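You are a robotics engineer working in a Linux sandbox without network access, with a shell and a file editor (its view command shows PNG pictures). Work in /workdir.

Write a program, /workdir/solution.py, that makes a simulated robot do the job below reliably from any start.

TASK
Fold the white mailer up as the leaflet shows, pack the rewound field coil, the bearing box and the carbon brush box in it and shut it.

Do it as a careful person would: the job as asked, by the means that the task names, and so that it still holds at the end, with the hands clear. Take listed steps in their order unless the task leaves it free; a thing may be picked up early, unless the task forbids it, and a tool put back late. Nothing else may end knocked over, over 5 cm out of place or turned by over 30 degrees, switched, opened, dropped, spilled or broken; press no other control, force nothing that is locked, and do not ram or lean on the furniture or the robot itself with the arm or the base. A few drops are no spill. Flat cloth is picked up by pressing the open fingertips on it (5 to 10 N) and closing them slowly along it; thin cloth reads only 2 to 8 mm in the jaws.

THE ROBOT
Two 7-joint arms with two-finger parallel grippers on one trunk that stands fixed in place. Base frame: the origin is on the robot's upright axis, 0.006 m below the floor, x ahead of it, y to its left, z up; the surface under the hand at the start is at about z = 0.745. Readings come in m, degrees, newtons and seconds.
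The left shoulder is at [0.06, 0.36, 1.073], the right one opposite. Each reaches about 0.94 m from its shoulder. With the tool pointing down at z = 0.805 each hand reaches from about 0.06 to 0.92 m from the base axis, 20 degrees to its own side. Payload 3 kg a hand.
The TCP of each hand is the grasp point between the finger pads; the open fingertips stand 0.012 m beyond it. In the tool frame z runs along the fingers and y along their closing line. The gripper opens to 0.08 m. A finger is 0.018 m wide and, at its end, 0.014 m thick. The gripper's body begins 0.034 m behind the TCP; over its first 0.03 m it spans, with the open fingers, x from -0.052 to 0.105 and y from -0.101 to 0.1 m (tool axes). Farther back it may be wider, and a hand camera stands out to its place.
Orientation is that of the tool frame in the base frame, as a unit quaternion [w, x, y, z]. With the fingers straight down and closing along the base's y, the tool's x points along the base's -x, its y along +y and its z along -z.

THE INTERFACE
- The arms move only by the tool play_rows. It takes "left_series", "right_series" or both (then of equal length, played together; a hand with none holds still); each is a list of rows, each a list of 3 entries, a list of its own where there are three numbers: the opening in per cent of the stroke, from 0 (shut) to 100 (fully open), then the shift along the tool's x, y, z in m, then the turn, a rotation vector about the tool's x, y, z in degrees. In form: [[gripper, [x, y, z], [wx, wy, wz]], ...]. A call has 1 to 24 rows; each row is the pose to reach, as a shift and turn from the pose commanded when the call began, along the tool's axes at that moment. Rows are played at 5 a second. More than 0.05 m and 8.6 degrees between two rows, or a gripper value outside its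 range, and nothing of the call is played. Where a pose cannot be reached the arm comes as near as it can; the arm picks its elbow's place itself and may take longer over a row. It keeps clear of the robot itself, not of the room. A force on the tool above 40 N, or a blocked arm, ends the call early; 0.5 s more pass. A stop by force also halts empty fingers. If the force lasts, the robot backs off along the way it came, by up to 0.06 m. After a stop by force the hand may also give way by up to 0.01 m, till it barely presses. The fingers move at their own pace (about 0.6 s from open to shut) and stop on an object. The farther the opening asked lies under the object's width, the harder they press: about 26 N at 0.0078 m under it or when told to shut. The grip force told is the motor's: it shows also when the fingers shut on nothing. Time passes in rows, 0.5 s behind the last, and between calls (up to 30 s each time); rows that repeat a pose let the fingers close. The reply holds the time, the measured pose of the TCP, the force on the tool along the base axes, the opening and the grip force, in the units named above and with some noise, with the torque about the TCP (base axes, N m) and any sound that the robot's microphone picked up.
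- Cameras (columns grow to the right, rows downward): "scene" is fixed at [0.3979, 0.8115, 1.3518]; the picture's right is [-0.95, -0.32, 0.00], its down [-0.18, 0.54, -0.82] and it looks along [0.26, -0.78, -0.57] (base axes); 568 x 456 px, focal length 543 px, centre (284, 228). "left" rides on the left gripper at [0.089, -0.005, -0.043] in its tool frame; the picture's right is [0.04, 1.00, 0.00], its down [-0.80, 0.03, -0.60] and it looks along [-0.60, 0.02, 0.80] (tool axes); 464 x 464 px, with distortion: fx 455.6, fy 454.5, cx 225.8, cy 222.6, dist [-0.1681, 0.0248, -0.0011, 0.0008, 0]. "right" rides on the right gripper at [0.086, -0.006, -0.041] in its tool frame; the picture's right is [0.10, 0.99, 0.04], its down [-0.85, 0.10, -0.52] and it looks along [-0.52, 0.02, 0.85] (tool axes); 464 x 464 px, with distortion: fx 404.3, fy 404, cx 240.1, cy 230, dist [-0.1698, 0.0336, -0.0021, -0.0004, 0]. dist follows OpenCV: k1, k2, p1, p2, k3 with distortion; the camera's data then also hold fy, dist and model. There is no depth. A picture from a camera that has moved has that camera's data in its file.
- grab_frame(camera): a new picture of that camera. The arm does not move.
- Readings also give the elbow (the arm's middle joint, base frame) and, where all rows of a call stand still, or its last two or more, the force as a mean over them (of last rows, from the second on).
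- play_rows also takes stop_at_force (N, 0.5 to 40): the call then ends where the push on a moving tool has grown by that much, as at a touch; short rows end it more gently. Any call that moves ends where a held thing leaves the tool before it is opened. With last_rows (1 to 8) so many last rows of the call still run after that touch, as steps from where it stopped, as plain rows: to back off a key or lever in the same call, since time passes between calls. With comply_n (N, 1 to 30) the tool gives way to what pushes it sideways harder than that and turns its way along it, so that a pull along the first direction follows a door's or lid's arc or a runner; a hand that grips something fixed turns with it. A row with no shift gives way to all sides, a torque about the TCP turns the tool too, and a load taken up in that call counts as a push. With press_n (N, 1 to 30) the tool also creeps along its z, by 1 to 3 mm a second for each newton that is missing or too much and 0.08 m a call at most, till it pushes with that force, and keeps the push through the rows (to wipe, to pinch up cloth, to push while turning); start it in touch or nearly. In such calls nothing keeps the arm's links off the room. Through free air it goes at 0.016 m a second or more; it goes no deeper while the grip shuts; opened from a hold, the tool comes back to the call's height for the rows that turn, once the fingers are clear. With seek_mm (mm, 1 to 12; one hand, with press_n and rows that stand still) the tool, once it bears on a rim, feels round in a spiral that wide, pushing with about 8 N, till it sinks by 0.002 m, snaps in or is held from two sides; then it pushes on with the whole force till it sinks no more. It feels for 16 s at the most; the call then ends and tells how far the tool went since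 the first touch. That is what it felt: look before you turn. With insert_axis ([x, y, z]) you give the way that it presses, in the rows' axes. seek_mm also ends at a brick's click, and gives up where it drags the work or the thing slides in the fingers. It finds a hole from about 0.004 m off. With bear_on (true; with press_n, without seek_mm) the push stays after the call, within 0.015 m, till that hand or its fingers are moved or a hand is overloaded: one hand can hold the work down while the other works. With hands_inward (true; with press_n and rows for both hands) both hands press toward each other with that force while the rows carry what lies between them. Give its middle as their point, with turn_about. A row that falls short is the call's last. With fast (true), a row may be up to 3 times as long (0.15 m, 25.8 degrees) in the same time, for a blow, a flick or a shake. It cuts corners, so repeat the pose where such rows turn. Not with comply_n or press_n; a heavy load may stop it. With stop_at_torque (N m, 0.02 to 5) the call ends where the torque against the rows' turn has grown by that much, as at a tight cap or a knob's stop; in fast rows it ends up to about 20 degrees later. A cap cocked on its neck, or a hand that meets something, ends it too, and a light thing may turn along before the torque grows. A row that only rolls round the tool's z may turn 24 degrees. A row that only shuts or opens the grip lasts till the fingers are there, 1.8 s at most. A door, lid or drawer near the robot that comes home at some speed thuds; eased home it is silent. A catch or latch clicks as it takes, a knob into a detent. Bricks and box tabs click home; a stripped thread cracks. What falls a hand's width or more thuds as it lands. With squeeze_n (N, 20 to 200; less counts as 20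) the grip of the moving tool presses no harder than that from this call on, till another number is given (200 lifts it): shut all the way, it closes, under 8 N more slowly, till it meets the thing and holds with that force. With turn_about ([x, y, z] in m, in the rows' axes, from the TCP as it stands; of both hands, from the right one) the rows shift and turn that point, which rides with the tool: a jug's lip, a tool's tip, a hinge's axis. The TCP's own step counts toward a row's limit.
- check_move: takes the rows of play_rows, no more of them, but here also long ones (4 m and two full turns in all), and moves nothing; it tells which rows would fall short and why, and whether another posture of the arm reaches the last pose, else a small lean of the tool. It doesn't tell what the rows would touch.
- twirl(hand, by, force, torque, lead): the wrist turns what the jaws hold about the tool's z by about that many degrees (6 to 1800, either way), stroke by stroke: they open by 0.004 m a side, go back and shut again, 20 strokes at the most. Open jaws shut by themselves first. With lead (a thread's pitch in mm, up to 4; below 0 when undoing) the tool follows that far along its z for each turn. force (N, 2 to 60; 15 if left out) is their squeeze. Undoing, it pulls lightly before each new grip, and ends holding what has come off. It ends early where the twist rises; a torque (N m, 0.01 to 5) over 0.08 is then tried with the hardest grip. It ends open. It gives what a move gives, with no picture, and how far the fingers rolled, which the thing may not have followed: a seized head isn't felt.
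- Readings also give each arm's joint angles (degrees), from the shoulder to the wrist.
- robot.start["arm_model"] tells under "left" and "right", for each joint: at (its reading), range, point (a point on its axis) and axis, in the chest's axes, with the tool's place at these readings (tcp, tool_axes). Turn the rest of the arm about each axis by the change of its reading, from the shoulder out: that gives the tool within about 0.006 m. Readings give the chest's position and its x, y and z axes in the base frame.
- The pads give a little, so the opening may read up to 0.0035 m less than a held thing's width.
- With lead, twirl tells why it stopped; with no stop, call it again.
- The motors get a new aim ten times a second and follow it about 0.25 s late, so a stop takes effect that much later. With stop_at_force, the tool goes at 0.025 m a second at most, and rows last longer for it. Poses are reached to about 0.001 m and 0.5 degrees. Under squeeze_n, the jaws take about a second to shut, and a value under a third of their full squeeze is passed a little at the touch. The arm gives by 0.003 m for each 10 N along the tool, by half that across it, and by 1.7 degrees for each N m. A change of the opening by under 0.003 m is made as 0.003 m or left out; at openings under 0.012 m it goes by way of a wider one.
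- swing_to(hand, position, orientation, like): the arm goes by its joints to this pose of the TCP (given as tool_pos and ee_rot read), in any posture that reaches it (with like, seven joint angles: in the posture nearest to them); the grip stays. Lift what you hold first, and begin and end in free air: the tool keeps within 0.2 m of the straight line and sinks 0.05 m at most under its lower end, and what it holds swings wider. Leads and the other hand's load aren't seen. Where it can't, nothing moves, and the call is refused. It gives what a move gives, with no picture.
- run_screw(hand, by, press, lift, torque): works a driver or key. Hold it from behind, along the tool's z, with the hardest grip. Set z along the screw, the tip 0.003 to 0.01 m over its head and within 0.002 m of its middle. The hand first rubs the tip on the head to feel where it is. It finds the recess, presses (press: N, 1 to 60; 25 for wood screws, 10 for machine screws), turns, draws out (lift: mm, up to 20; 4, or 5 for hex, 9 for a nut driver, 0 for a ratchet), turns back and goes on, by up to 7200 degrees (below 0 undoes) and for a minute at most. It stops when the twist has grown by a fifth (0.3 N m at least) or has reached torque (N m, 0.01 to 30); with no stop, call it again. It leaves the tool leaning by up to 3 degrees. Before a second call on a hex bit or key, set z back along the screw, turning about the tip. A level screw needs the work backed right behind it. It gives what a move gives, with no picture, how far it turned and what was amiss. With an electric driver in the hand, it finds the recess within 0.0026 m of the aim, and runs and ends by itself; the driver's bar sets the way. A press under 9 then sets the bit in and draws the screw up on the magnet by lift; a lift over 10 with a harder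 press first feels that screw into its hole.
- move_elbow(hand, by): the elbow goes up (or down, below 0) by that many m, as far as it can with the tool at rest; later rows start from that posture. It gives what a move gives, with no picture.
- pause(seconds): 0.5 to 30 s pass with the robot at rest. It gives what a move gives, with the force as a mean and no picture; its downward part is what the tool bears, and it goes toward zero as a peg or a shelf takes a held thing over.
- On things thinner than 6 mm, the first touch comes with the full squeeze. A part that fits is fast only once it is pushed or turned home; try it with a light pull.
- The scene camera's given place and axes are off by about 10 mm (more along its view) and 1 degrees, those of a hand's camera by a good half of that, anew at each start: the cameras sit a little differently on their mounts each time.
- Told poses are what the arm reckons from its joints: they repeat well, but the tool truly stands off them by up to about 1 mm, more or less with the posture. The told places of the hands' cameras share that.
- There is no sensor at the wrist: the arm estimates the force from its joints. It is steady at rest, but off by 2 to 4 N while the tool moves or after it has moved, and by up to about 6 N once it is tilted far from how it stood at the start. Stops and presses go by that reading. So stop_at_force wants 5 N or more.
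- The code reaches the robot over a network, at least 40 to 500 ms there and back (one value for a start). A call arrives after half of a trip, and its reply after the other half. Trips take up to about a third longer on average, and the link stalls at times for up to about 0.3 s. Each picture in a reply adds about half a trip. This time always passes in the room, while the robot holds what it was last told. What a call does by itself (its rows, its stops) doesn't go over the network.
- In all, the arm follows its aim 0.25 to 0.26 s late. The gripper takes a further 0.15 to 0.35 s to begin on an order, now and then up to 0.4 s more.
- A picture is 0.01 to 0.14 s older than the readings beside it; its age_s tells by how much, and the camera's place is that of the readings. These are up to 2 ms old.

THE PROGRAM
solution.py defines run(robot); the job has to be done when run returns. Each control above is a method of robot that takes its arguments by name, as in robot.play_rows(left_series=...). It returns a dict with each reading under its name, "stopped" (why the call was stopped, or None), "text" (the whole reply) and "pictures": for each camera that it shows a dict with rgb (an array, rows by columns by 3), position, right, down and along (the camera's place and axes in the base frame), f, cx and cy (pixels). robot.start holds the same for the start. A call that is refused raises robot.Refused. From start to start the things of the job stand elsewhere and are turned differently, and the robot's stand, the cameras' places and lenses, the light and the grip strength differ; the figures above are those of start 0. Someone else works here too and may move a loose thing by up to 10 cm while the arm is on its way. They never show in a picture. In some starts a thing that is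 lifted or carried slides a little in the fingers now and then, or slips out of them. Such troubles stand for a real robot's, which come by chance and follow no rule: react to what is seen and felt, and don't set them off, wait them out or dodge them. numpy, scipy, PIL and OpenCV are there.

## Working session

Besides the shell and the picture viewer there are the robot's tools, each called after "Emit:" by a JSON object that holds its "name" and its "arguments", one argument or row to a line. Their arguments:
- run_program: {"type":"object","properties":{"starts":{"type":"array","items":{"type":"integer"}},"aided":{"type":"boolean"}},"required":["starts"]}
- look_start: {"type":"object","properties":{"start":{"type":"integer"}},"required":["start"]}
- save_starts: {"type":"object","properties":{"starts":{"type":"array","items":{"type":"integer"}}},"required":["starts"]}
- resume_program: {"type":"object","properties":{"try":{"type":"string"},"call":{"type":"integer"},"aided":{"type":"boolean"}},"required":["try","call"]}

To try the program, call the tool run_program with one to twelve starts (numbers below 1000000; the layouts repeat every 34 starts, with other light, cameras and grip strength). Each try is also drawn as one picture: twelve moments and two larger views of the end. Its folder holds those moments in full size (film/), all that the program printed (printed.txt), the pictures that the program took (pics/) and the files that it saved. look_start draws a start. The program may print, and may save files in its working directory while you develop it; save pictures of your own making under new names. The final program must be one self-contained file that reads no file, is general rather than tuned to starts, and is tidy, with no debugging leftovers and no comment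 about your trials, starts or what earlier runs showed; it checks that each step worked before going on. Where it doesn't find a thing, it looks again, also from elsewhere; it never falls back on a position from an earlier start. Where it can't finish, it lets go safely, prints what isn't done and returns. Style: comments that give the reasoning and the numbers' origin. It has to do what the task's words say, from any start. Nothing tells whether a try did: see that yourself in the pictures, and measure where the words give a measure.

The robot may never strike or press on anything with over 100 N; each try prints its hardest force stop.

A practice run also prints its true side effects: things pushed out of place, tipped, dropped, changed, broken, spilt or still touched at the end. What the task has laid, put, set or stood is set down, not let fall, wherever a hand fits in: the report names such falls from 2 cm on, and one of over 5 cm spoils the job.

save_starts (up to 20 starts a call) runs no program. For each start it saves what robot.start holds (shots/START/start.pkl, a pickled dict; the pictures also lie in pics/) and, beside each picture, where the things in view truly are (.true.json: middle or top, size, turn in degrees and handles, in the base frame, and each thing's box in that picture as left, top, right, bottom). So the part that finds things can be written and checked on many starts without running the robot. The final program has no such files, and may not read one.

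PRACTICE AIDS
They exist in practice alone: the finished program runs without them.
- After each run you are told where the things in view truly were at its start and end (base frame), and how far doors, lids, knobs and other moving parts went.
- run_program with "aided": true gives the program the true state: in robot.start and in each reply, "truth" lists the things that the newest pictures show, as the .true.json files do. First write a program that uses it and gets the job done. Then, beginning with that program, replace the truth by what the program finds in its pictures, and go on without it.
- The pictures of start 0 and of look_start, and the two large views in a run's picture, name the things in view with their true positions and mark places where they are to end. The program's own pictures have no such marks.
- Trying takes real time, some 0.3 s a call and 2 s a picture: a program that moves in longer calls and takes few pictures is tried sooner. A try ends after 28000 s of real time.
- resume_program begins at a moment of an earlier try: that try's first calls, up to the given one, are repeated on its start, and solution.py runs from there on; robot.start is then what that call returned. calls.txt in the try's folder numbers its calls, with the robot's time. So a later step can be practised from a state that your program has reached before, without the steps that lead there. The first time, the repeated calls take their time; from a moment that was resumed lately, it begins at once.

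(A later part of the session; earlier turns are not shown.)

Emit:
{"name": "run_program", "arguments": {
  "starts": [72,74,77,78,79,80,81,82],
  "aided": true
}}

```text
start 72: the program ran to its end; ended at 771 s after 335 calls; force stops 0; side effects: none; picture: runs/098_start72/film.png
truly, at the start (base frame, m): white mailer middle [0.463, 0.027, 0.736], turned -60.0 degrees; rewound field coil middle [0.479, 0.279, 0.743], turned 36.0 degrees; white mailer inside top [0.466, 0.029, 0.737], turned -60.0 degrees; bearing box middle [0.574, -0.281, 0.743], turned 50.0 degrees; carbon brush box middle [0.467, -0.427, 0.744], turned 14.0 degrees; white mailer lid middle [0.623, 0.118, 0.736], turned to -0.0 degrees (shut 90.0, open 0.0); white mailer back wall middle [0.544, 0.073, 0.736], turned to -0.0 degrees (shut 90.0, open 0.0); white mailer left lid wing middle [0.57, 0.214, 0.736], turned to 0.0 degrees (shut 90.0, open 0.0); white mailer left back ear middle [0.482, 0.179, 0.736], turned to 0.0 degrees (shut 90.0, open 0.0); white mailer tuck flap middle [0.7, 0.161, 0.736], turned to -0.0 degrees (shut 90.0, open 0.0); white mailer right lid wing middle [0.679, 0.022, 0.736], turned to 0.0 degrees (shut 90.0, open 0.0); white mailer left outer wall middle [0.399, 0.14, 0.736], turned to 0.0 degrees (shut 90.0, open 0.0); white mailer right back ear middle [0.603, -0.034, 0.736], turned to 0.0 degrees (shut 90.0, open 0.0); white mailer left wall top middle [0.382, 0.17, 0.736], turned to 0.0 degrees (shut 90.0, open 0.0); white mailer right front ear middle [0.444, -0.125, 0.736], turned to -0.0 degrees (shut 90.0, open 0.0); white mailer right inner wall middle [0.561, -0.146, 0.736], turned to 0.0 degrees (shut 90.0, open 0.0)
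truly, at the end (base frame, m): white mailer left wall top middle [0.444, 0.098, 0.799], turned to 89.8 degrees (shut 90.0, open 0.0); white mailer right wall top middle [0.454, -0.092, 0.799], turned to 94.9 degrees (shut 90.0, open 0.0); white mailer left lid wing middle [0.445, 0.089, 0.773], turned to 93.3 degrees (shut 90.0, open 0.0); white mailer right lid wing middle [0.454, -0.084, 0.773], turned to 89.8 degrees (shut 90.0, open 0.0); white mailer left outer wall middle [0.444, 0.101, 0.768], turned to 89.6 degrees (shut 90.0, open 0.0); white mailer right outer wall middle [0.454, -0.095, 0.768], turned to 89.6 degrees (shut 90.0, open 0.0); white mailer left inner wall middle [0.445, 0.094, 0.768], turned to 89.6 degrees (shut 90.0, open 0.0); white mailer right inner wall middle [0.454, -0.089, 0.767], turned to 85.5 degrees (shut 90.0, open 0.0); white mailer lid middle [0.45, 0.003, 0.797], turned to 91.0 degrees (shut 90.0, open 0.0); white mailer front wall middle [0.387, 0.0, 0.767], turned to 89.2 degrees (shut 90.0, open 0.0); white mailer tuck flap middle [0.39, 0.0, 0.766], turned to 88.6 degrees (shut 90.0, open 0.0); white mailer back wall middle [0.51, 0.006, 0.768], turned to 91.2 degrees (shut 90.0, open 0.0)
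truly, parts that move: white mailer lid turns from 90 (shut) to 0 (open) degrees: -0 at the start, -0.7 to 91 on the way, 91 at the end; white mailer back wall turns from 90 (shut) to 0 (open) degrees: -0 at the start, -0 to 91.2 on the way, 91.2 at the end; white mailer left lid wing turns from 90 (shut) to 0 (open) degrees: 0 at the start, -0.2 to 172 on the way, 93.3 at the end; white mailer left back ear turns from 90 (shut) to 0 (open) degrees: 0 at the start, 0 to 162.3 on the way, 89.6 at the end; white mailer tuck flap turns from 90 (shut) to 0 (open) degrees: -0 at the start, -0.9 to 116 on the way, 88.6 at the end; white mailer right lid wing turns from 90 (shut) to 0 (open) degrees: 0 at the start, -0.4 to 172 on the way, 89.8 at the end; white mailer left outer wall turns from 90 (shut) to 0 (open) degrees: 0 at the start, -2.4 to 90.4 on the way, 89.6 at the end; white mailer right back ear turns from 90 (shut) to 0 (open) degrees: 0 at the start, -0.8 to 124.5 on the way, 89.6 at the end
The mailer is folded, packed and shut.

start 74: the program ran to its end; ended at 694 s after 331 calls; force stops 1, the hardest at 40 N; side effects: none; picture: runs/098_start74/film.png
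truly, at the start (base frame, m): white mailer middle [0.477, 0.139, 0.749], turned -81.0 degrees; rewound field coil middle [0.66, 0.495, 0.756], turned -75.0 degrees; white mailer inside top [0.481, 0.14, 0.751], turned -81.0 degrees; bearing box middle [0.552, -0.143, 0.756], turned -41.0 degrees; carbon brush box middle [0.547, -0.302, 0.756], turned 60.0 degrees; white mailer right inner wall middle [0.507, -0.057, 0.749], turned to 0.0 degrees (shut 90.0, open 0.0); white mailer right wall top middle [0.502, -0.024, 0.749], turned to 0.0 degrees (shut 90.0, open 0.0); white mailer right outer wall middle [0.496, 0.011, 0.749], turned to 0.0 degrees (shut 90.0, open 0.0); white mailer left back ear middle [0.549, 0.274, 0.749], turned to 0.0 degrees (shut 90.0, open 0.0); white mailer right front ear middle [0.405, 0.005, 0.749], turned to -0.0 degrees (shut 90.0, open 0.0); white mailer left wall top middle [0.452, 0.302, 0.749], turned to 0.0 degrees (shut 90.0, open 0.0); white mailer left inner wall middle [0.446, 0.336, 0.749], turned to 0.0 degrees (shut 90.0, open 0.0); white mailer left outer wall middle [0.457, 0.268, 0.749], turned to 0.0 degrees (shut 90.0, open 0.0); white mailer right back ear middle [0.586, 0.032, 0.749], turned to 0.0 degrees (shut 90.0, open 0.0); white mailer left lid wing middle [0.643, 0.277, 0.749], turned to 0.0 degrees (shut 90.0, open 0.0); white mailer left front ear middle [0.367, 0.246, 0.749], turned to -0.0 degrees (shut 90.0, open 0.0)
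truly, at the end (base frame, m): white mailer left wall top middle [0.494, 0.097, 0.812], turned to 90.2 degrees (shut 90.0, open 0.0); white mailer right wall top middle [0.506, -0.093, 0.812], turned to 94.9 degrees (shut 90.0, open 0.0); white mailer left lid wing middle [0.495, 0.088, 0.786], turned to 92.5 degrees (shut 90.0, open 0.0); white mailer right lid wing middle [0.506, -0.085, 0.786], turned to 89.6 degrees (shut 90.0, open 0.0); white mailer left outer wall middle [0.493, 0.1, 0.781], turned to 89.6 degrees (shut 90.0, open 0.0); white mailer right outer wall middle [0.507, -0.096, 0.781], turned to 89.6 degrees (shut 90.0, open 0.0); white mailer left inner wall middle [0.494, 0.093, 0.781], turned to 89.1 degrees (shut 90.0, open 0.0); white mailer right inner wall middle [0.506, -0.09, 0.781], turned to 85.5 degrees (shut 90.0, open 0.0); white mailer lid middle [0.5, 0.002, 0.81], turned to 91.0 degrees (shut 90.0, open 0.0); white mailer front wall middle [0.438, -0.002, 0.78], turned to 89.1 degrees (shut 90.0, open 0.0); white mailer tuck flap middle [0.441, -0.002, 0.779], turned to 88.6 degrees (shut 90.0, open 0.0); white mailer back wall middle [0.561, 0.006, 0.781], turned to 91.2 degrees (shut 90.0, open 0.0)
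truly, parts that move: white mailer right inner wall turns from 90 (shut) to 0 (open) degrees: 0 at the start, 0 to 108.2 on the way, 85.5 at the end; white mailer right wall top turns from 90 (shut) to 0 (open) degrees: 0 at the start, -0.1 to 99.2 on the way, 94.9 at the end; white mailer right outer wall turns from 90 (shut) to 0 (open) degrees: 0 at the start, -0.4 to 92.1 on the way, 89.6 at the end; white mailer left back ear turns from 90 (shut) to 0 (open) degrees: 0 at the start, 0 to 158.8 on the way, 89.6 at the end; white mailer right front ear turns from 90 (shut) to 0 (open) degrees: -0 at the start, -0 to 139.4 on the way, 89.5 at the end; white mailer left wall top turns from 90 (shut) to 0 (open) degrees: 0 at the start, -0.1 to 99.3 on the way, 90.2 at the end; white mailer left inner wall turns from 90 (shut) to 0 (open) degrees: 0 at the start, 0 to 107.3 on the way, 89.1 at the end; white mailer left outer wall turns from 90 (shut) to 0 (open) degrees: 0 at the start, -2.1 to 90.4 on the way, 89.6 at the end
The mailer is folded, packed and shut.

start 77: the program ran to its end; ended at 809 s after 361 calls; force stops 0; side effects: none; picture: runs/098_start77/film.png
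truly, at the start (base frame, m): white mailer middle [0.511, 0.266, 0.734], turned 149.0 degrees; rewound field coil middle [0.594, 0.032, 0.742], turned -121.0 degrees; white mailer inside top [0.509, 0.263, 0.736], turned 149.0 degrees; bearing box middle [0.528, 0.502, 0.741], turned 89.0 degrees; carbon brush box middle [0.627, -0.132, 0.742], turned -176.0 degrees; white mailer left lid wing middle [0.509, 0.051, 0.734], turned to -0.0 degrees (shut 90.0, open 0.0); white mailer tuck flap middle [0.369, 0.034, 0.734], turned to 0.0 degrees (shut 90.0, open 0.0); white mailer lid middle [0.415, 0.109, 0.734], turned to -0.0 degrees (shut 90.0, open 0.0); white mailer left back ear middle [0.568, 0.124, 0.734], turned to -0.0 degrees (shut 90.0, open 0.0); white mailer right front ear middle [0.454, 0.408, 0.734], turned to -0.0 degrees (shut 90.0, open 0.0); white mailer front wall middle [0.559, 0.346, 0.734], turned to -0.0 degrees (shut 90.0, open 0.0); white mailer back wall middle [0.462, 0.187, 0.734], turned to -0.0 degrees (shut 90.0, open 0.0); white mailer right outer wall middle [0.4, 0.334, 0.734], turned to -0.0 degrees (shut 90.0, open 0.0); white mailer right wall top middle [0.37, 0.352, 0.734], turned to -0.0 degrees (shut 90.0, open 0.0); white mailer right inner wall middle [0.341, 0.37, 0.734], turned to -0.0 degrees (shut 90.0, open 0.0); white mailer right lid wing middle [0.32, 0.165, 0.734], turned to -0.0 degrees (shut 90.0, open 0.0)
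truly, at the end (base frame, m): white mailer left wall top middle [0.475, 0.099, 0.798], turned to 88.7 degrees (shut 90.0, open 0.0); white mailer right wall top middle [0.485, -0.091, 0.797], turned to 89.0 degrees (shut 90.0, open 0.0); white mailer left lid wing middle [0.475, 0.09, 0.772], turned to 93.0 degrees (shut 90.0, open 0.0); white mailer right lid wing middle [0.485, -0.083, 0.772], turned to 89.1 degrees (shut 90.0, open 0.0); white mailer left outer wall middle [0.474, 0.102, 0.766], turned to 89.6 degrees (shut 90.0, open 0.0); white mailer left inner wall middle [0.475, 0.095, 0.767], turned to 90.6 degrees (shut 90.0, open 0.0); white mailer right outer wall middle [0.486, -0.095, 0.766], turned to 89.6 degrees (shut 90.0, open 0.0); white mailer right inner wall middle [0.485, -0.087, 0.767], turned to 90.3 degrees (shut 90.0, open 0.0); white mailer lid middle [0.48, 0.004, 0.795], turned to 91.0 degrees (shut 90.0, open 0.0); white mailer front wall middle [0.418, 0.0, 0.766], turned to 89.2 degrees (shut 90.0, open 0.0); white mailer tuck flap middle [0.421, 0.001, 0.765], turned to 88.6 degrees (shut 90.0, open 0.0); white mailer back wall middle [0.541, 0.007, 0.766], turned to 91.2 degrees (shut 90.0, open 0.0)
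truly, parts that move: white mailer left lid wing turns from 90 (shut) to 0 (open) degrees: -0 at the start, -0 to 172 on the way, 93 at the end; white mailer tuck flap turns from 90 (shut) to 0 (open) degrees: 0 at the start, -0.6 to 113.5 on the way, 88.6 at the end; white mailer lid turns from 90 (shut) to 0 (open) degrees: -0 at the start, -0.5 to 91 on the way, 91 at the end; white mailer left back ear turns from 90 (shut) to 0 (open) degrees: -0 at the start, -0 to 160.5 on the way, 89.6 at the end; white mailer right front ear turns from 90 (shut) to 0 (open) degrees: -0 at the start, -0 to 133.1 on the way, 89.5 at the end; white mailer front wall turns from 90 (shut) to 0 (open) degrees: -0 at the start, -0 to 133.4 on the way, 89.2 at the end; white mailer back wall turns from 90 (shut) to 0 (open) degrees: -0 at the start, -0 to 91.2 on the way, 91.2 at the end; white mailer right outer wall turns from 90 (shut) to 0 (open) degrees: -0 at the start, -0.1 to 91.9 on the way, 89.6 at the end
The mailer is folded, packed and shut.

start 78: the program ran to its end; ended at 882 s after 374 calls; force stops 0; side effects: none; picture: runs/098_start78/film.png
truly, at the start (base frame, m): white mailer middle [0.647, 0.041, 0.749], turned 54.0 degrees; rewound field coil middle [0.789, -0.207, 0.757], turned -157.0 degrees; white mailer inside top [0.644, 0.043, 0.751], turned 54.0 degrees; bearing box middle [0.786, 0.26, 0.756], turned -150.0 degrees; carbon brush box middle [0.69, -0.367, 0.757], turned -164.0 degrees; white mailer right lid wing middle [0.564, 0.24, 0.749], turned to -0.0 degrees (shut 90.0, open 0.0); white mailer right back ear middle [0.646, 0.193, 0.749], turned to -0.0 degrees (shut 90.0, open 0.0); white mailer left inner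 wall middle [0.529, -0.12, 0.749], turned to -0.0 degrees (shut 90.0, open 0.0); white mailer lid middle [0.499, 0.15, 0.749], turned to -0.0 degrees (shut 90.0, open 0.0); white mailer back wall middle [0.572, 0.096, 0.749], turned to -0.0 degrees (shut 90.0, open 0.0); white mailer left wall top middle [0.549, -0.092, 0.749], turned to -0.0 degrees (shut 90.0, open 0.0); white mailer right outer wall middle [0.724, 0.145, 0.749], turned to -0.0 degrees (shut 90.0, open 0.0); white mailer right wall top middle [0.745, 0.173, 0.749], turned to -0.0 degrees (shut 90.0, open 0.0); white mailer right inner wall middle [0.765, 0.201, 0.749], turned to -0.0 degrees (shut 90.0, open 0.0); white mailer tuck flap middle [0.428, 0.202, 0.749], turned to 0.0 degrees (shut 90.0, open 0.0); white mailer left outer wall middle [0.57, -0.064, 0.749], turned to 0.0 degrees (shut 90.0, open 0.0)
truly, at the end (base frame, m): white mailer left wall top middle [0.552, 0.099, 0.812], turned to 89.4 degrees (shut 90.0, open 0.0); white mailer right wall top middle [0.57, -0.091, 0.812], turned to 88.8 degrees (shut 90.0, open 0.0); white mailer right lid wing middle [0.569, -0.083, 0.787], turned to 89.1 degrees (shut 90.0, open 0.0); white mailer left lid wing middle [0.553, 0.09, 0.787], turned to 92.8 degrees (shut 90.0, open 0.0); white mailer left outer wall middle [0.551, 0.102, 0.781], turned to 89.6 degrees (shut 90.0, open 0.0); white mailer right outer wall middle [0.57, -0.094, 0.781], turned to 89.6 degrees (shut 90.0, open 0.0); white mailer left inner wall middle [0.552, 0.095, 0.781], turned to 90.0 degrees (shut 90.0, open 0.0); white mailer right inner wall middle [0.57, -0.087, 0.781], turned to 90.6 degrees (shut 90.0, open 0.0); white mailer lid middle [0.561, 0.004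, 0.81], turned to 91.0 degrees (shut 90.0, open 0.0); white mailer front wall middle [0.499, -0.002, 0.781], turned to 89.2 degrees (shut 90.0, open 0.0); white mailer tuck flap middle [0.502, -0.002, 0.78], turned to 88.6 degrees (shut 90.0, open 0.0); white mailer back wall middle [0.621, 0.01, 0.781], turned to 91.2 degrees (shut 90.0, open 0.0)
truly, parts that move: white mailer right lid wing turns from 90 (shut) to 0 (open) degrees: -0 at the start, -0.2 to 172 on the way, 89.1 at the end; white mailer right back ear turns from 90 (shut) to 0 (open) degrees: -0 at the start, -0.1 to 135.1 on the way, 89.6 at the end; white mailer left inner wall turns from 90 (shut) to 0 (open) degrees: -0 at the start, -0.1 to 109.4 on the way, 90 at the end; white mailer lid turns from 90 (shut) to 0 (open) degrees: -0 at the start, -0 to 91 on the way, 91 at the end; white mailer back wall turns from 90 (shut) to 0 (open) degrees: -0 at the start, -0 to 91.2 on the way, 91.2 at the end; white mailer left wall top turns from 90 (shut) to 0 (open) degrees: -0 at the start, -0.2 to 99.3 on the way, 89.4 at the end; white mailer right outer wall turns from 90 (shut) to 0 (open) degrees: -0 at the start, -0.2 to 92.1 on the way, 89.6 at the end; white mailer right wall top turns from 90 (shut) to 0 (open) degrees: -0 at the start, -0.1 to 99.3 on the way, 88.8 at the end
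The mailer is folded, packed and shut.

start 79: the program ran to its end; ended at 784 s after 359 calls; force stops 0; side effects: none; picture: runs/098_start79/film.png
truly, at the start (base frame, m): white mailer middle [0.613, -0.105, 0.751], turned -169.0 degrees; rewound field coil middle [0.479, -0.269, 0.758], turned -55.0 degrees; white mailer inside top [0.613, -0.109, 0.752], turned -169.0 degrees; bearing box middle [0.788, 0.255, 0.758], turned 60.0 degrees; carbon brush box middle [0.547, -0.383, 0.758], turned 7.0 degrees; white mailer right lid wing middle [0.539, -0.308, 0.751], turned to 0.0 degrees (shut 90.0, open 0.0); white mailer right back ear middle [0.51, -0.219, 0.751], turned to -0.0 degrees (shut 90.0, open 0.0); white mailer lid middle [0.647, -0.287, 0.751], turned to 0.0 degrees (shut 90.0, open 0.0); white mailer back wall middle [0.63, -0.197, 0.751], turned to -0.1 degrees (shut 90.0, open 0.0); white mailer right outer wall middle [0.485, -0.13, 0.751], turned to -0.0 degrees (shut 90.0, open 0.0); white mailer right wall top middle [0.451, -0.136, 0.751], turned to -0.0 degrees (shut 90.0, open 0.0); white mailer tuck flap middle [0.664, -0.373, 0.751], turned to 0.0 degrees (shut 90.0, open 0.0); white mailer right inner wall middle [0.417, -0.143, 0.751], turned to -0.0 degrees (shut 90.0, open 0.0); white mailer left front ear middle [0.716, 0.008, 0.751], turned to -0.0 degrees (shut 90.0, open 0.0); white mailer left lid wing middle [0.756, -0.267, 0.751], turned to -0.0 degrees (shut 90.0, open 0.0); white mailer front wall middle [0.595, -0.014, 0.751], turned to -0.0 degrees (shut 90.0, open 0.0)
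truly, at the end (base frame, m): white mailer right wall top middle [0.546, -0.09, 0.814], turned to 93.6 degrees (shut 90.0, open 0.0); white mailer left wall top middle [0.533, 0.1, 0.814], turned to 90.0 degrees (shut 90.0, open 0.0); white mailer right lid wing middle [0.546, -0.082, 0.788], turned to 89.1 degrees (shut 90.0, open 0.0); white mailer left lid wing middle [0.534, 0.091, 0.788], turned to 92.3 degrees (shut 90.0, open 0.0); white mailer right outer wall middle [0.546, -0.093, 0.782], turned to 89.6 degrees (shut 90.0, open 0.0); white mailer left outer wall middle [0.533, 0.103, 0.782], turned to 89.6 degrees (shut 90.0, open 0.0); white mailer right inner wall middle [0.546, -0.086, 0.782], turned to 85.8 degrees (shut 90.0, open 0.0); white mailer left inner wall middle [0.533, 0.096, 0.783], turned to 89.3 degrees (shut 90.0, open 0.0); white mailer lid middle [0.54, 0.005, 0.811], turned to 91.0 degrees (shut 90.0, open 0.0); white mailer front wall middle [0.478, 0.001, 0.782], turned to 89.2 degrees (shut 90.0, open 0.0); white mailer tuck flap middle [0.481, 0.001, 0.781], turned to 88.6 degrees (shut 90.0, open 0.0); white mailer back wall middle [0.6, 0.009, 0.782], turned to 91.2 degrees (shut 90.0, open 0.0)
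truly, parts that move: white mailer right lid wing turns from 90 (shut) to 0 (open) degrees: 0 at the start, 0 to 172 on the way, 89.1 at the end; white mailer right back ear turns from 90 (shut) to 0 (open) degrees: -0 at the start, -0.2 to 135.5 on the way, 89.6 at the end; white mailer lid turns from 90 (shut) to 0 (open) degrees: 0 at the start, -0.6 to 91 on the way, 91 at the end; white mailer back wall turns from 90 (shut) to 0 (open) degrees: -0.1 at the start, -0.1 to 91.2 on the way, 91.2 at the end; white mailer right outer wall turns from 90 (shut) to 0 (open) degrees: -0 at the start, -0.2 to 92.3 on the way, 89.6 at the end; white mailer right wall top turns from 90 (shut) to 0 (open) degrees: -0 at the start, -0.1 to 99.4 on the way, 93.6 at the end; white mailer tuck flap turns from 90 (shut) to 0 (open) degrees: 0 at the start, -0.3 to 115 on the way, 88.6 at the end; white mailer right inner wall turns from 90 (shut) to 0 (open) degrees: -0 at the start, -0 to 109.5 on the way, 85.8 at the end
While making room where the bearing box lies: the left hand does not hold the bearing box
The mailer is folded, packed and shut.

start 80: the program ran to its end; ended at 752 s after 352 calls; force stops 0; side effects: none; picture: runs/098_start80/film.png
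truly, at the start (base frame, m): white mailer middle [0.532, 0.004, 0.742], turned -114.0 degrees; rewound field coil middle [0.575, -0.302, 0.748], turned 172.0 degrees; white mailer inside top [0.536, 0.003, 0.743], turned -114.0 degrees; bearing box middle [0.649, -0.183, 0.751], turned 135.0 degrees; carbon brush box middle [0.589, 0.324, 0.749], turned 16.0 degrees; white mailer left inner wall middle [0.613, 0.186, 0.742], turned to 0.0 degrees (shut 90.0, open 0.0); white mailer left wall top middle [0.599, 0.155, 0.742], turned to 0.0 degrees (shut 90.0, open 0.0); white mailer left outer wall middle [0.585, 0.123, 0.742], turned to 0.0 degrees (shut 90.0, open 0.0); white mailer left front ear middle [0.498, 0.153, 0.742], turned to -0.0 degrees (shut 90.0, open 0.0); white mailer right lid wing middle [0.656, -0.172, 0.742], turned to -0.0 degrees (shut 90.0, open 0.0); white mailer left back ear middle [0.666, 0.079, 0.742], turned to 0.0 degrees (shut 90.0, open 0.0); white mailer right back ear middle [0.566, -0.145, 0.742], turned to 0.0 degrees (shut 90.0, open 0.0); white mailer front wall middle [0.447, 0.042, 0.742], turned to 0.0 degrees (shut 90.0, open 0.0); scrap tray middle [0.675, -0.51, 0.752], turned -120.0 degrees; white mailer right inner wall middle [0.451, -0.178, 0.742], turned to 0.0 degrees (shut 90.0, open 0.0); white mailer right wall top middle [0.465, -0.146, 0.742], turned to 0.0 degrees (shut 90.0, open 0.0)
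truly, at the end (base frame, m): white mailer left wall top middle [0.478, 0.099, 0.805], turned to 90.0 degrees (shut 90.0, open 0.0); white mailer right wall top middle [0.495, -0.091, 0.805], turned to 89.8 degrees (shut 90.0, open 0.0); white mailer right lid wing middle [0.494, -0.083, 0.779], turned to 89.1 degrees (shut 90.0, open 0.0); white mailer left lid wing middle [0.479, 0.09, 0.779], turned to 92.3 degrees (shut 90.0, open 0.0); white mailer left outer wall middle [0.478, 0.102, 0.773], turned to 89.6 degrees (shut 90.0, open 0.0); white mailer right outer wall middle [0.495, -0.094, 0.773], turned to 89.6 degrees (shut 90.0, open 0.0); white mailer left inner wall middle [0.478, 0.095, 0.774], turned to 89.3 degrees (shut 90.0, open 0.0); white mailer right inner wall middle [0.494, -0.087, 0.774], turned to 89.5 degrees (shut 90.0, open 0.0); white mailer lid middle [0.487, 0.004, 0.802], turned to 91.0 degrees (shut 90.0, open 0.0); white mailer front wall middle [0.425, -0.001, 0.773], turned to 89.2 degrees (shut 90.0, open 0.0); white mailer tuck flap middle [0.428, -0.001, 0.772], turned to 88.6 degrees (shut 90.0, open 0.0); white mailer back wall middle [0.547, 0.009, 0.773], turned to 91.2 degrees (shut 90.0, open 0.0)
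truly, parts that move: white mailer left inner wall turns from 90 (shut) to 0 (open) degrees: 0 at the start, 0 to 110.1 on the way, 89.3 at the end; white mailer left wall top turns from 90 (shut) to 0 (open) degrees: 0 at the start, -0.1 to 99.3 on the way, 90 at the end; white mailer left outer wall turns from 90 (shut) to 0 (open) degrees: 0 at the start, -0.5 to 90.4 on the way, 89.6 at the end; white mailer left front ear turns from 90 (shut) to 0 (open) degrees: -0 at the start, -0.4 to 161 on the way, 89.5 at the end; white mailer right lid wing turns from 90 (shut) to 0 (open) degrees: -0 at the start, -0 to 172 on the way, 89.1 at the end; white mailer left back ear turns from 90 (shut) to 0 (open) degrees: 0 at the start, 0 to 161.5 on the way, 89.6 at the end; white mailer right back ear turns from 90 (shut) to 0 (open) degrees: 0 at the start, -0.1 to 137.4 on the way, 89.6 at the end; white mailer front wall turns from 90 (shut) to 0 (open) degrees: 0 at the start, 0 to 134.2 on the way, 89.2 at the end
While making room where the rewound field coil lies: the right hand does not hold the rewound field coil
The mailer is folded, packed and shut.

start 81: the program ran to its end; ended at 797 s after 359 calls; force stops 0; side effects: none; picture: runs/098_start81/film.png
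truly, at the start (base frame, m): white mailer middle [0.528, 0.072, 0.743], turned -109.0 degrees; rewound field coil middle [0.743, -0.128, 0.751], turned 141.0 degrees; white mailer inside top [0.532, 0.071, 0.745], turned -109.0 degrees; bearing box middle [0.663, 0.416, 0.751], turned -28.0 degrees; carbon brush box middle [0.598, -0.215, 0.751], turned -19.0 degrees; white mailer left inner wall middle [0.592, 0.261, 0.743], turned to 0.0 degrees (shut 90.0, open 0.0); white mailer left wall top middle [0.581, 0.229, 0.743], turned to 0.0 degrees (shut 90.0, open 0.0); white mailer left front ear middle [0.481, 0.218, 0.743], turned to -0.0 degrees (shut 90.0, open 0.0); white mailer left outer wall middle [0.57, 0.196, 0.743], turned to 0.0 degrees (shut 90.0, open 0.0); white mailer right lid wing middle [0.668, -0.092, 0.743], turned to 0.0 degrees (shut 90.0, open 0.0); white mailer right back ear middle [0.576, -0.073, 0.743], turned to 0.0 degrees (shut 90.0, open 0.0); white mailer left back ear middle [0.654, 0.159, 0.743], turned to 0.0 degrees (shut 90.0, open 0.0); white mailer right inner wall middle [0.464, -0.116, 0.743], turned to 0.0 degrees (shut 90.0, open 0.0); white mailer right wall top middle [0.475, -0.084, 0.743], turned to 0.0 degrees (shut 90.0, open 0.0); white mailer right outer wall middle [0.487, -0.051, 0.743], turned to 0.0 degrees (shut 90.0, open 0.0); white mailer front wall middle [0.44, 0.102, 0.743], turned to 0.0 degrees (shut 90.0, open 0.0)
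truly, at the end (base frame, m): white mailer right wall top middle [0.548, -0.092, 0.806], turned to 90.1 degrees (shut 90.0, open 0.0); white mailer left wall top middle [0.535, 0.098, 0.806], turned to 89.3 degrees (shut 90.0, open 0.0); white mailer right lid wing middle [0.547, -0.084, 0.781], turned to 89.1 degrees (shut 90.0, open 0.0); white mailer left lid wing middle [0.535, 0.089, 0.781], turned to 92.6 degrees (shut 90.0, open 0.0); white mailer right outer wall middle [0.548, -0.095, 0.775], turned to 89.6 degrees (shut 90.0, open 0.0); white mailer left outer wall middle [0.534, 0.102, 0.775], turned to 89.6 degrees (shut 90.0, open 0.0); white mailer right inner wall middle [0.548, -0.088, 0.775], turned to 89.3 degrees (shut 90.0, open 0.0); white mailer left inner wall middle [0.535, 0.095, 0.775], turned to 90.1 degrees (shut 90.0, open 0.0); white mailer lid middle [0.542, 0.003, 0.804], turned to 90.6 degrees (shut 90.0, open 0.0); white mailer tuck flap middle [0.483, -0.001, 0.774], turned to 89.0 degrees (shut 90.0, open 0.0); white mailer front wall middle [0.48, -0.001, 0.775], turned to 89.2 degrees (shut 90.0, open 0.0); white mailer back wall middle [0.602, 0.008, 0.775], turned to 91.2 degrees (shut 90.0, open 0.0)
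truly, parts that move: white mailer left inner wall turns from 90 (shut) to 0 (open) degrees: 0 at the start, 0 to 108.7 on the way, 90.1 at the end; white mailer left wall top turns from 90 (shut) to 0 (open) degrees: 0 at the start, -0.1 to 99.4 on the way, 89.3 at the end; white mailer left front ear turns from 90 (shut) to 0 (open) degrees: -0 at the start, -0.3 to 160.3 on the way, 89.5 at the end; white mailer left outer wall turns from 90 (shut) to 0 (open) degrees: 0 at the start, -1.9 to 90.4 on the way, 89.6 at the end; white mailer right lid wing turns from 90 (shut) to 0 (open) degrees: 0 at the start, -0.2 to 172 on the way, 89.1 at the end; white mailer right back ear turns from 90 (shut) to 0 (open) degrees: 0 at the start, -0.6 to 136.4 on the way, 89.6 at the end; white mailer left back ear turns from 90 (shut) to 0 (open) degrees: 0 at the start, 0 to 161.3 on the way, 89.5 at the end; white mailer right inner wall turns from 90 (shut) to 0 (open) degrees: 0 at the start, 0 to 106 on the way, 89.3 at the end
While making room where the carbon brush box lies: the right hand does not hold the carbon brush box
While packing the carbon brush box: the right hand does not hold the carbon brush box
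The mailer is folded, packed and shut.

start 82: the program ran to its end; ended at 735 s after 345 calls; force stops 0; side effects: none; picture: runs/098_start82/film.png
truly, at the start (base frame, m): white mailer middle [0.563, 0.042, 0.748], turned -65.0 degrees; rewound field coil middle [0.783, -0.068, 0.756], turned 136.0 degrees; white mailer inside top [0.567, 0.044, 0.749], turned -65.0 degrees; bearing box middle [0.547, 0.369, 0.754], turned 136.0 degrees; carbon brush box middle [0.647, -0.248, 0.755], turned 66.0 degrees; white mailer left back ear middle [0.594, 0.192, 0.748], turned to 0.0 degrees (shut 90.0, open 0.0); white mailer left outer wall middle [0.508, 0.16, 0.748], turned to 0.0 degrees (shut 90.0, open 0.0); white mailer left wall top middle [0.493, 0.191, 0.748], turned to 0.0 degrees (shut 90.0, open 0.0); white mailer left lid wing middle [0.684, 0.221, 0.748], turned to 0.0 degrees (shut 90.0, open 0.0); white mailer left inner wall middle [0.479, 0.222, 0.748], turned to 0.0 degrees (shut 90.0, open 0.0); white mailer back wall middle [0.648, 0.082, 0.748], turned to -0.0 degrees (shut 90.0, open 0.0); white mailer lid middle [0.73, 0.12, 0.748], turned to -0.0 degrees (shut 90.0, open 0.0); white mailer left front ear middle [0.428, 0.114, 0.748], turned to -0.0 degrees (shut 90.0, open 0.0); white mailer right front ear middle [0.532, -0.108, 0.748], turned to -0.0 degrees (shut 90.0, open 0.0); white mailer right wall top middle [0.633, -0.107, 0.748], turned to 0.0 degrees (shut 90.0, open 0.0); white mailer right inner wall middle [0.648, -0.138, 0.748], turned to 0.0 degrees (shut 90.0, open 0.0)
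truly, at the end (base frame, m): white mailer right wall top middle [0.547, -0.091, 0.811], turned to 90.1 degrees (shut 90.0, open 0.0); white mailer left wall top middle [0.537, 0.099, 0.811], turned to 89.7 degrees (shut 90.0, open 0.0); white mailer right lid wing middle [0.546, -0.083, 0.785], turned to 89.1 degrees (shut 90.0, open 0.0); white mailer left lid wing middle [0.538, 0.09, 0.785], turned to 92.4 degrees (shut 90.0, open 0.0); white mailer right outer wall middle [0.547, -0.095, 0.78], turned to 89.6 degrees (shut 90.0, open 0.0); white mailer left outer wall middle [0.537, 0.102, 0.78], turned to 89.6 degrees (shut 90.0, open 0.0); white mailer right inner wall middle [0.547, -0.087, 0.78], turned to 89.3 degrees (shut 90.0, open 0.0); white mailer left inner wall middle [0.537, 0.095, 0.78], turned to 89.6 degrees (shut 90.0, open 0.0); white mailer lid middle [0.542, 0.004, 0.809], turned to 90.9 degrees (shut 90.0, open 0.0); white mailer front wall middle [0.48, 0.001, 0.779], turned to 89.2 degrees (shut 90.0, open 0.0); white mailer tuck flap middle [0.483, 0.001, 0.778], turned to 88.7 degrees (shut 90.0, open 0.0); white mailer back wall middle [0.603, 0.007, 0.78], turned to 91.2 degrees (shut 90.0, open 0.0)
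truly, parts that move: white mailer left back ear turns from 90 (shut) to 0 (open) degrees: 0 at the start, 0 to 160.9 on the way, 89.5 at the end; white mailer left outer wall turns from 90 (shut) to 0 (open) degrees: 0 at the start, -0.6 to 90.4 on the way, 89.6 at the end; white mailer left wall top turns from 90 (shut) to 0 (open) degrees: 0 at the start, -0.1 to 99.2 on the way, 89.7 at the end; white mailer left lid wing turns from 90 (shut) to 0 (open) degrees: 0 at the start, 0 to 172 on the way, 92.4 at the end; white mailer left inner wall turns from 90 (shut) to 0 (open) degrees: 0 at the start, 0 to 107.5 on the way, 89.6 at the end; white mailer back wall turns from 90 (shut) to 0 (open) degrees: -0 at the start, -0 to 91.2 on the way, 91.2 at the end; white mailer lid turns from 90 (shut) to 0 (open) degrees: -0 at the start, -0.6 to 90.9 on the way, 90.9 at the end; white mailer left front ear turns from 90 (shut) to 0 (open) degrees: -0 at the start, -0.4 to 161.3 on the way, 89.5 at the end
The mailer is folded, packed and shut.
```

```bash
cd /workdir; cat dev/clicks.py; for s in 72 74 77 78 79 80 81 82; do echo "-- $s"; grep -h "^   !" runs/098_start$s/out.txt | cut -c1-170; done
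```

```text
import re,sys,glob
for d in sys.argv[1:]:
    o='';on=False
    for l in open(d+'/out.txt'):
        if 'roll_over' in l: on=True
        if l.startswith('==') and on: on=False; o+='\n    '
        if not on: continue
        if 'click' in l: o+=' *'
        if 'passed its limit' in l: o+=' STOP'
        m=re.search(r'(press_tabs_home|bear_down):\d+ ([LR])\[(-?\d+),(-?\d+),(-?\d+) F(-?\d+),(-?\d+),(-?\d+) g([\d.]+)',l)
        ms=[m for m in re.finditer(r'([LR])\[(-?\d+),(-?\d+),(-?\d+) F(-?\d+),(-?\d+),(-?\d+) g([\d.]+)(/\d+)?',l) if float(m[8])<16.5 and int(m[4])<35]
        if m and ms:
            k=ms[0]
            o+=(f' {k[7]}@{k[4]}' if m[1]=='bear_down' else f' [{float(k[8]):.0f}{k[9] or ""}]')
            t=re.search(r'[lr]t=(\d+)',l)
            if t: o+=f't{t[1]}'
    print(d[-11:],o.strip())
-- 72
   ! 182 {'stopped': 'stopped in row 5 (right hand): the held thing left the tool; the commanded pose is now the measured one'}
   ! 191 {'heard': 'click, click'}
   ! 225 {'stopped': 'stopped in row 5 (left hand): the held thing left the tool; the commanded pose is now the measured one'}
   ! 231 {'heard': 'click, click'}
   ! 318 {'stopped': 'stopped in row 3 (left hand): the held thing left the tool; the commanded pose is now the measured one'}
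-- 74
   ! 49 {'stopped': 'stopped in row 10 (left hand): the force on the tool passed its limit at 40 N (the readings are from after the stop); the commanded pose is now the m
   ! 180 {'stopped': 'stopped in row 5 (right hand): the held thing left the tool; the commanded pose is now the measured one'}
   ! 185 {'heard': 'click, click'}
   ! 220 {'stopped': 'stopped in row 5 (left hand): the held thing left the tool; the commanded pose is now the measured one'}
   ! 226 {'heard': 'click, click'}
   ! 322 {'stopped': 'stopped in row 10 (left hand): the held thing left the tool; the commanded pose is now the measured one'}
-- 77
   ! 209 {'stopped': 'stopped in row 4 (right hand): the held thing left the tool; the commanded pose is now the measured one'}
   ! 215 {'heard': 'click, click'}
   ! 251 {'stopped': 'stopped in row 3 (left hand): the held thing left the tool; the commanded pose is now the measured one'}
   ! 256 {'heard': 'click, click'}
   ! 346 {'stopped': 'stopped in row 3 (left hand): the held thing left the tool; the commanded pose is now the measured one'}
-- 78
   ! 222 {'stopped': 'stopped in row 3 (right hand): the held thing left the tool; the commanded pose is now the measured one'}
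   ! 228 {'heard': 'click, click'}
   ! 264 {'stopped': 'stopped in row 3 (left hand): the held thing left the tool; the commanded pose is now the measured one'}
   ! 269 {'heard': 'click, click'}
   ! 365 {'stopped': 'stopped in row 6 (left hand): the held thing left the tool; the commanded pose is now the measured one'}
-- 79
   ! 34 {'stopped': 'stopped in row 5 (left hand): the held thing left the tool; the commanded pose is now the measured one'}
   ! 205 {'stopped': 'stopped in row 5 (right hand): the held thing left the tool; the commanded pose is now the measured one'}
   ! 211 {'heard': 'click, click'}
   ! 246 {'stopped': 'stopped in row 5 (left hand): the held thing left the tool; the commanded pose is now the measured one'}
   ! 252 {'heard': 'click, click'}
   ! 340 {'stopped': 'stopped in row 3 (left hand): the held thing left the tool; the commanded pose is now the measured one'}
   ! 342 {'stopped': 'stopped in row 3 (left hand): the held thing left the tool; the commanded pose is now the measured one'}
-- 80
   ! 201 {'stopped': 'stopped in row 5 (right hand): the held thing left the tool; the commanded pose is now the measured one'}
   ! 207 {'heard': 'click, click'}
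   ! 243 {'stopped': 'stopped in row 1 (left hand): the held thing left the tool; the commanded pose is now the measured one'}
   ! 244 {'heard': 'click, click'}
   ! 334 {'stopped': 'stopped in row 3 (left hand): the held thing left the tool; the commanded pose is now the measured one'}
   ! 344 {'stopped': 'stopped in row 5 (left hand): the held thing left the tool; the commanded pose is now the measured one'}
-- 81
   ! 37 {'stopped': 'stopped in row 9 (right hand): the held thing left the tool; the commanded pose is now the measured one'}
   ! 194 {'stopped': 'stopped in row 5 (right hand): the held thing left the tool; the commanded pose is now the measured one'}
   ! 201 {'heard': 'click, click'}
   ! 237 {'stopped': 'stopped in row 3 (left hand): the held thing left the tool; the commanded pose is now the measured one'}
   ! 242 {'heard': 'click, click'}
   ! 349 {'stopped': 'stopped in row 7 (left hand): the held thing left the tool; the commanded pose is now the measured one'}
   ! 351 {'stopped': 'stopped in row 4 (left hand): the held thing left the tool; the commanded pose is now the measured one'}
-- 82
   ! 187 {'stopped': 'stopped in row 6 (right hand): the held thing left the tool; the commanded pose is now the measured one'}
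   ! 189 {'stopped': 'stopped in row 5 (right hand): the held thing left the tool; the commanded pose is now the measured one'}
   ! 197 {'heard': 'click, click'}
   ! 232 {'stopped': 'stopped in row 5 (left hand): the held thing left the tool; the commanded pose is now the measured one'}
   ! 239 {'heard': 'click, click'}
   ! 336 {'stopped': 'stopped in row 4 (left hand): the held thing left the tool; the commanded pose is now the measured one'}
```

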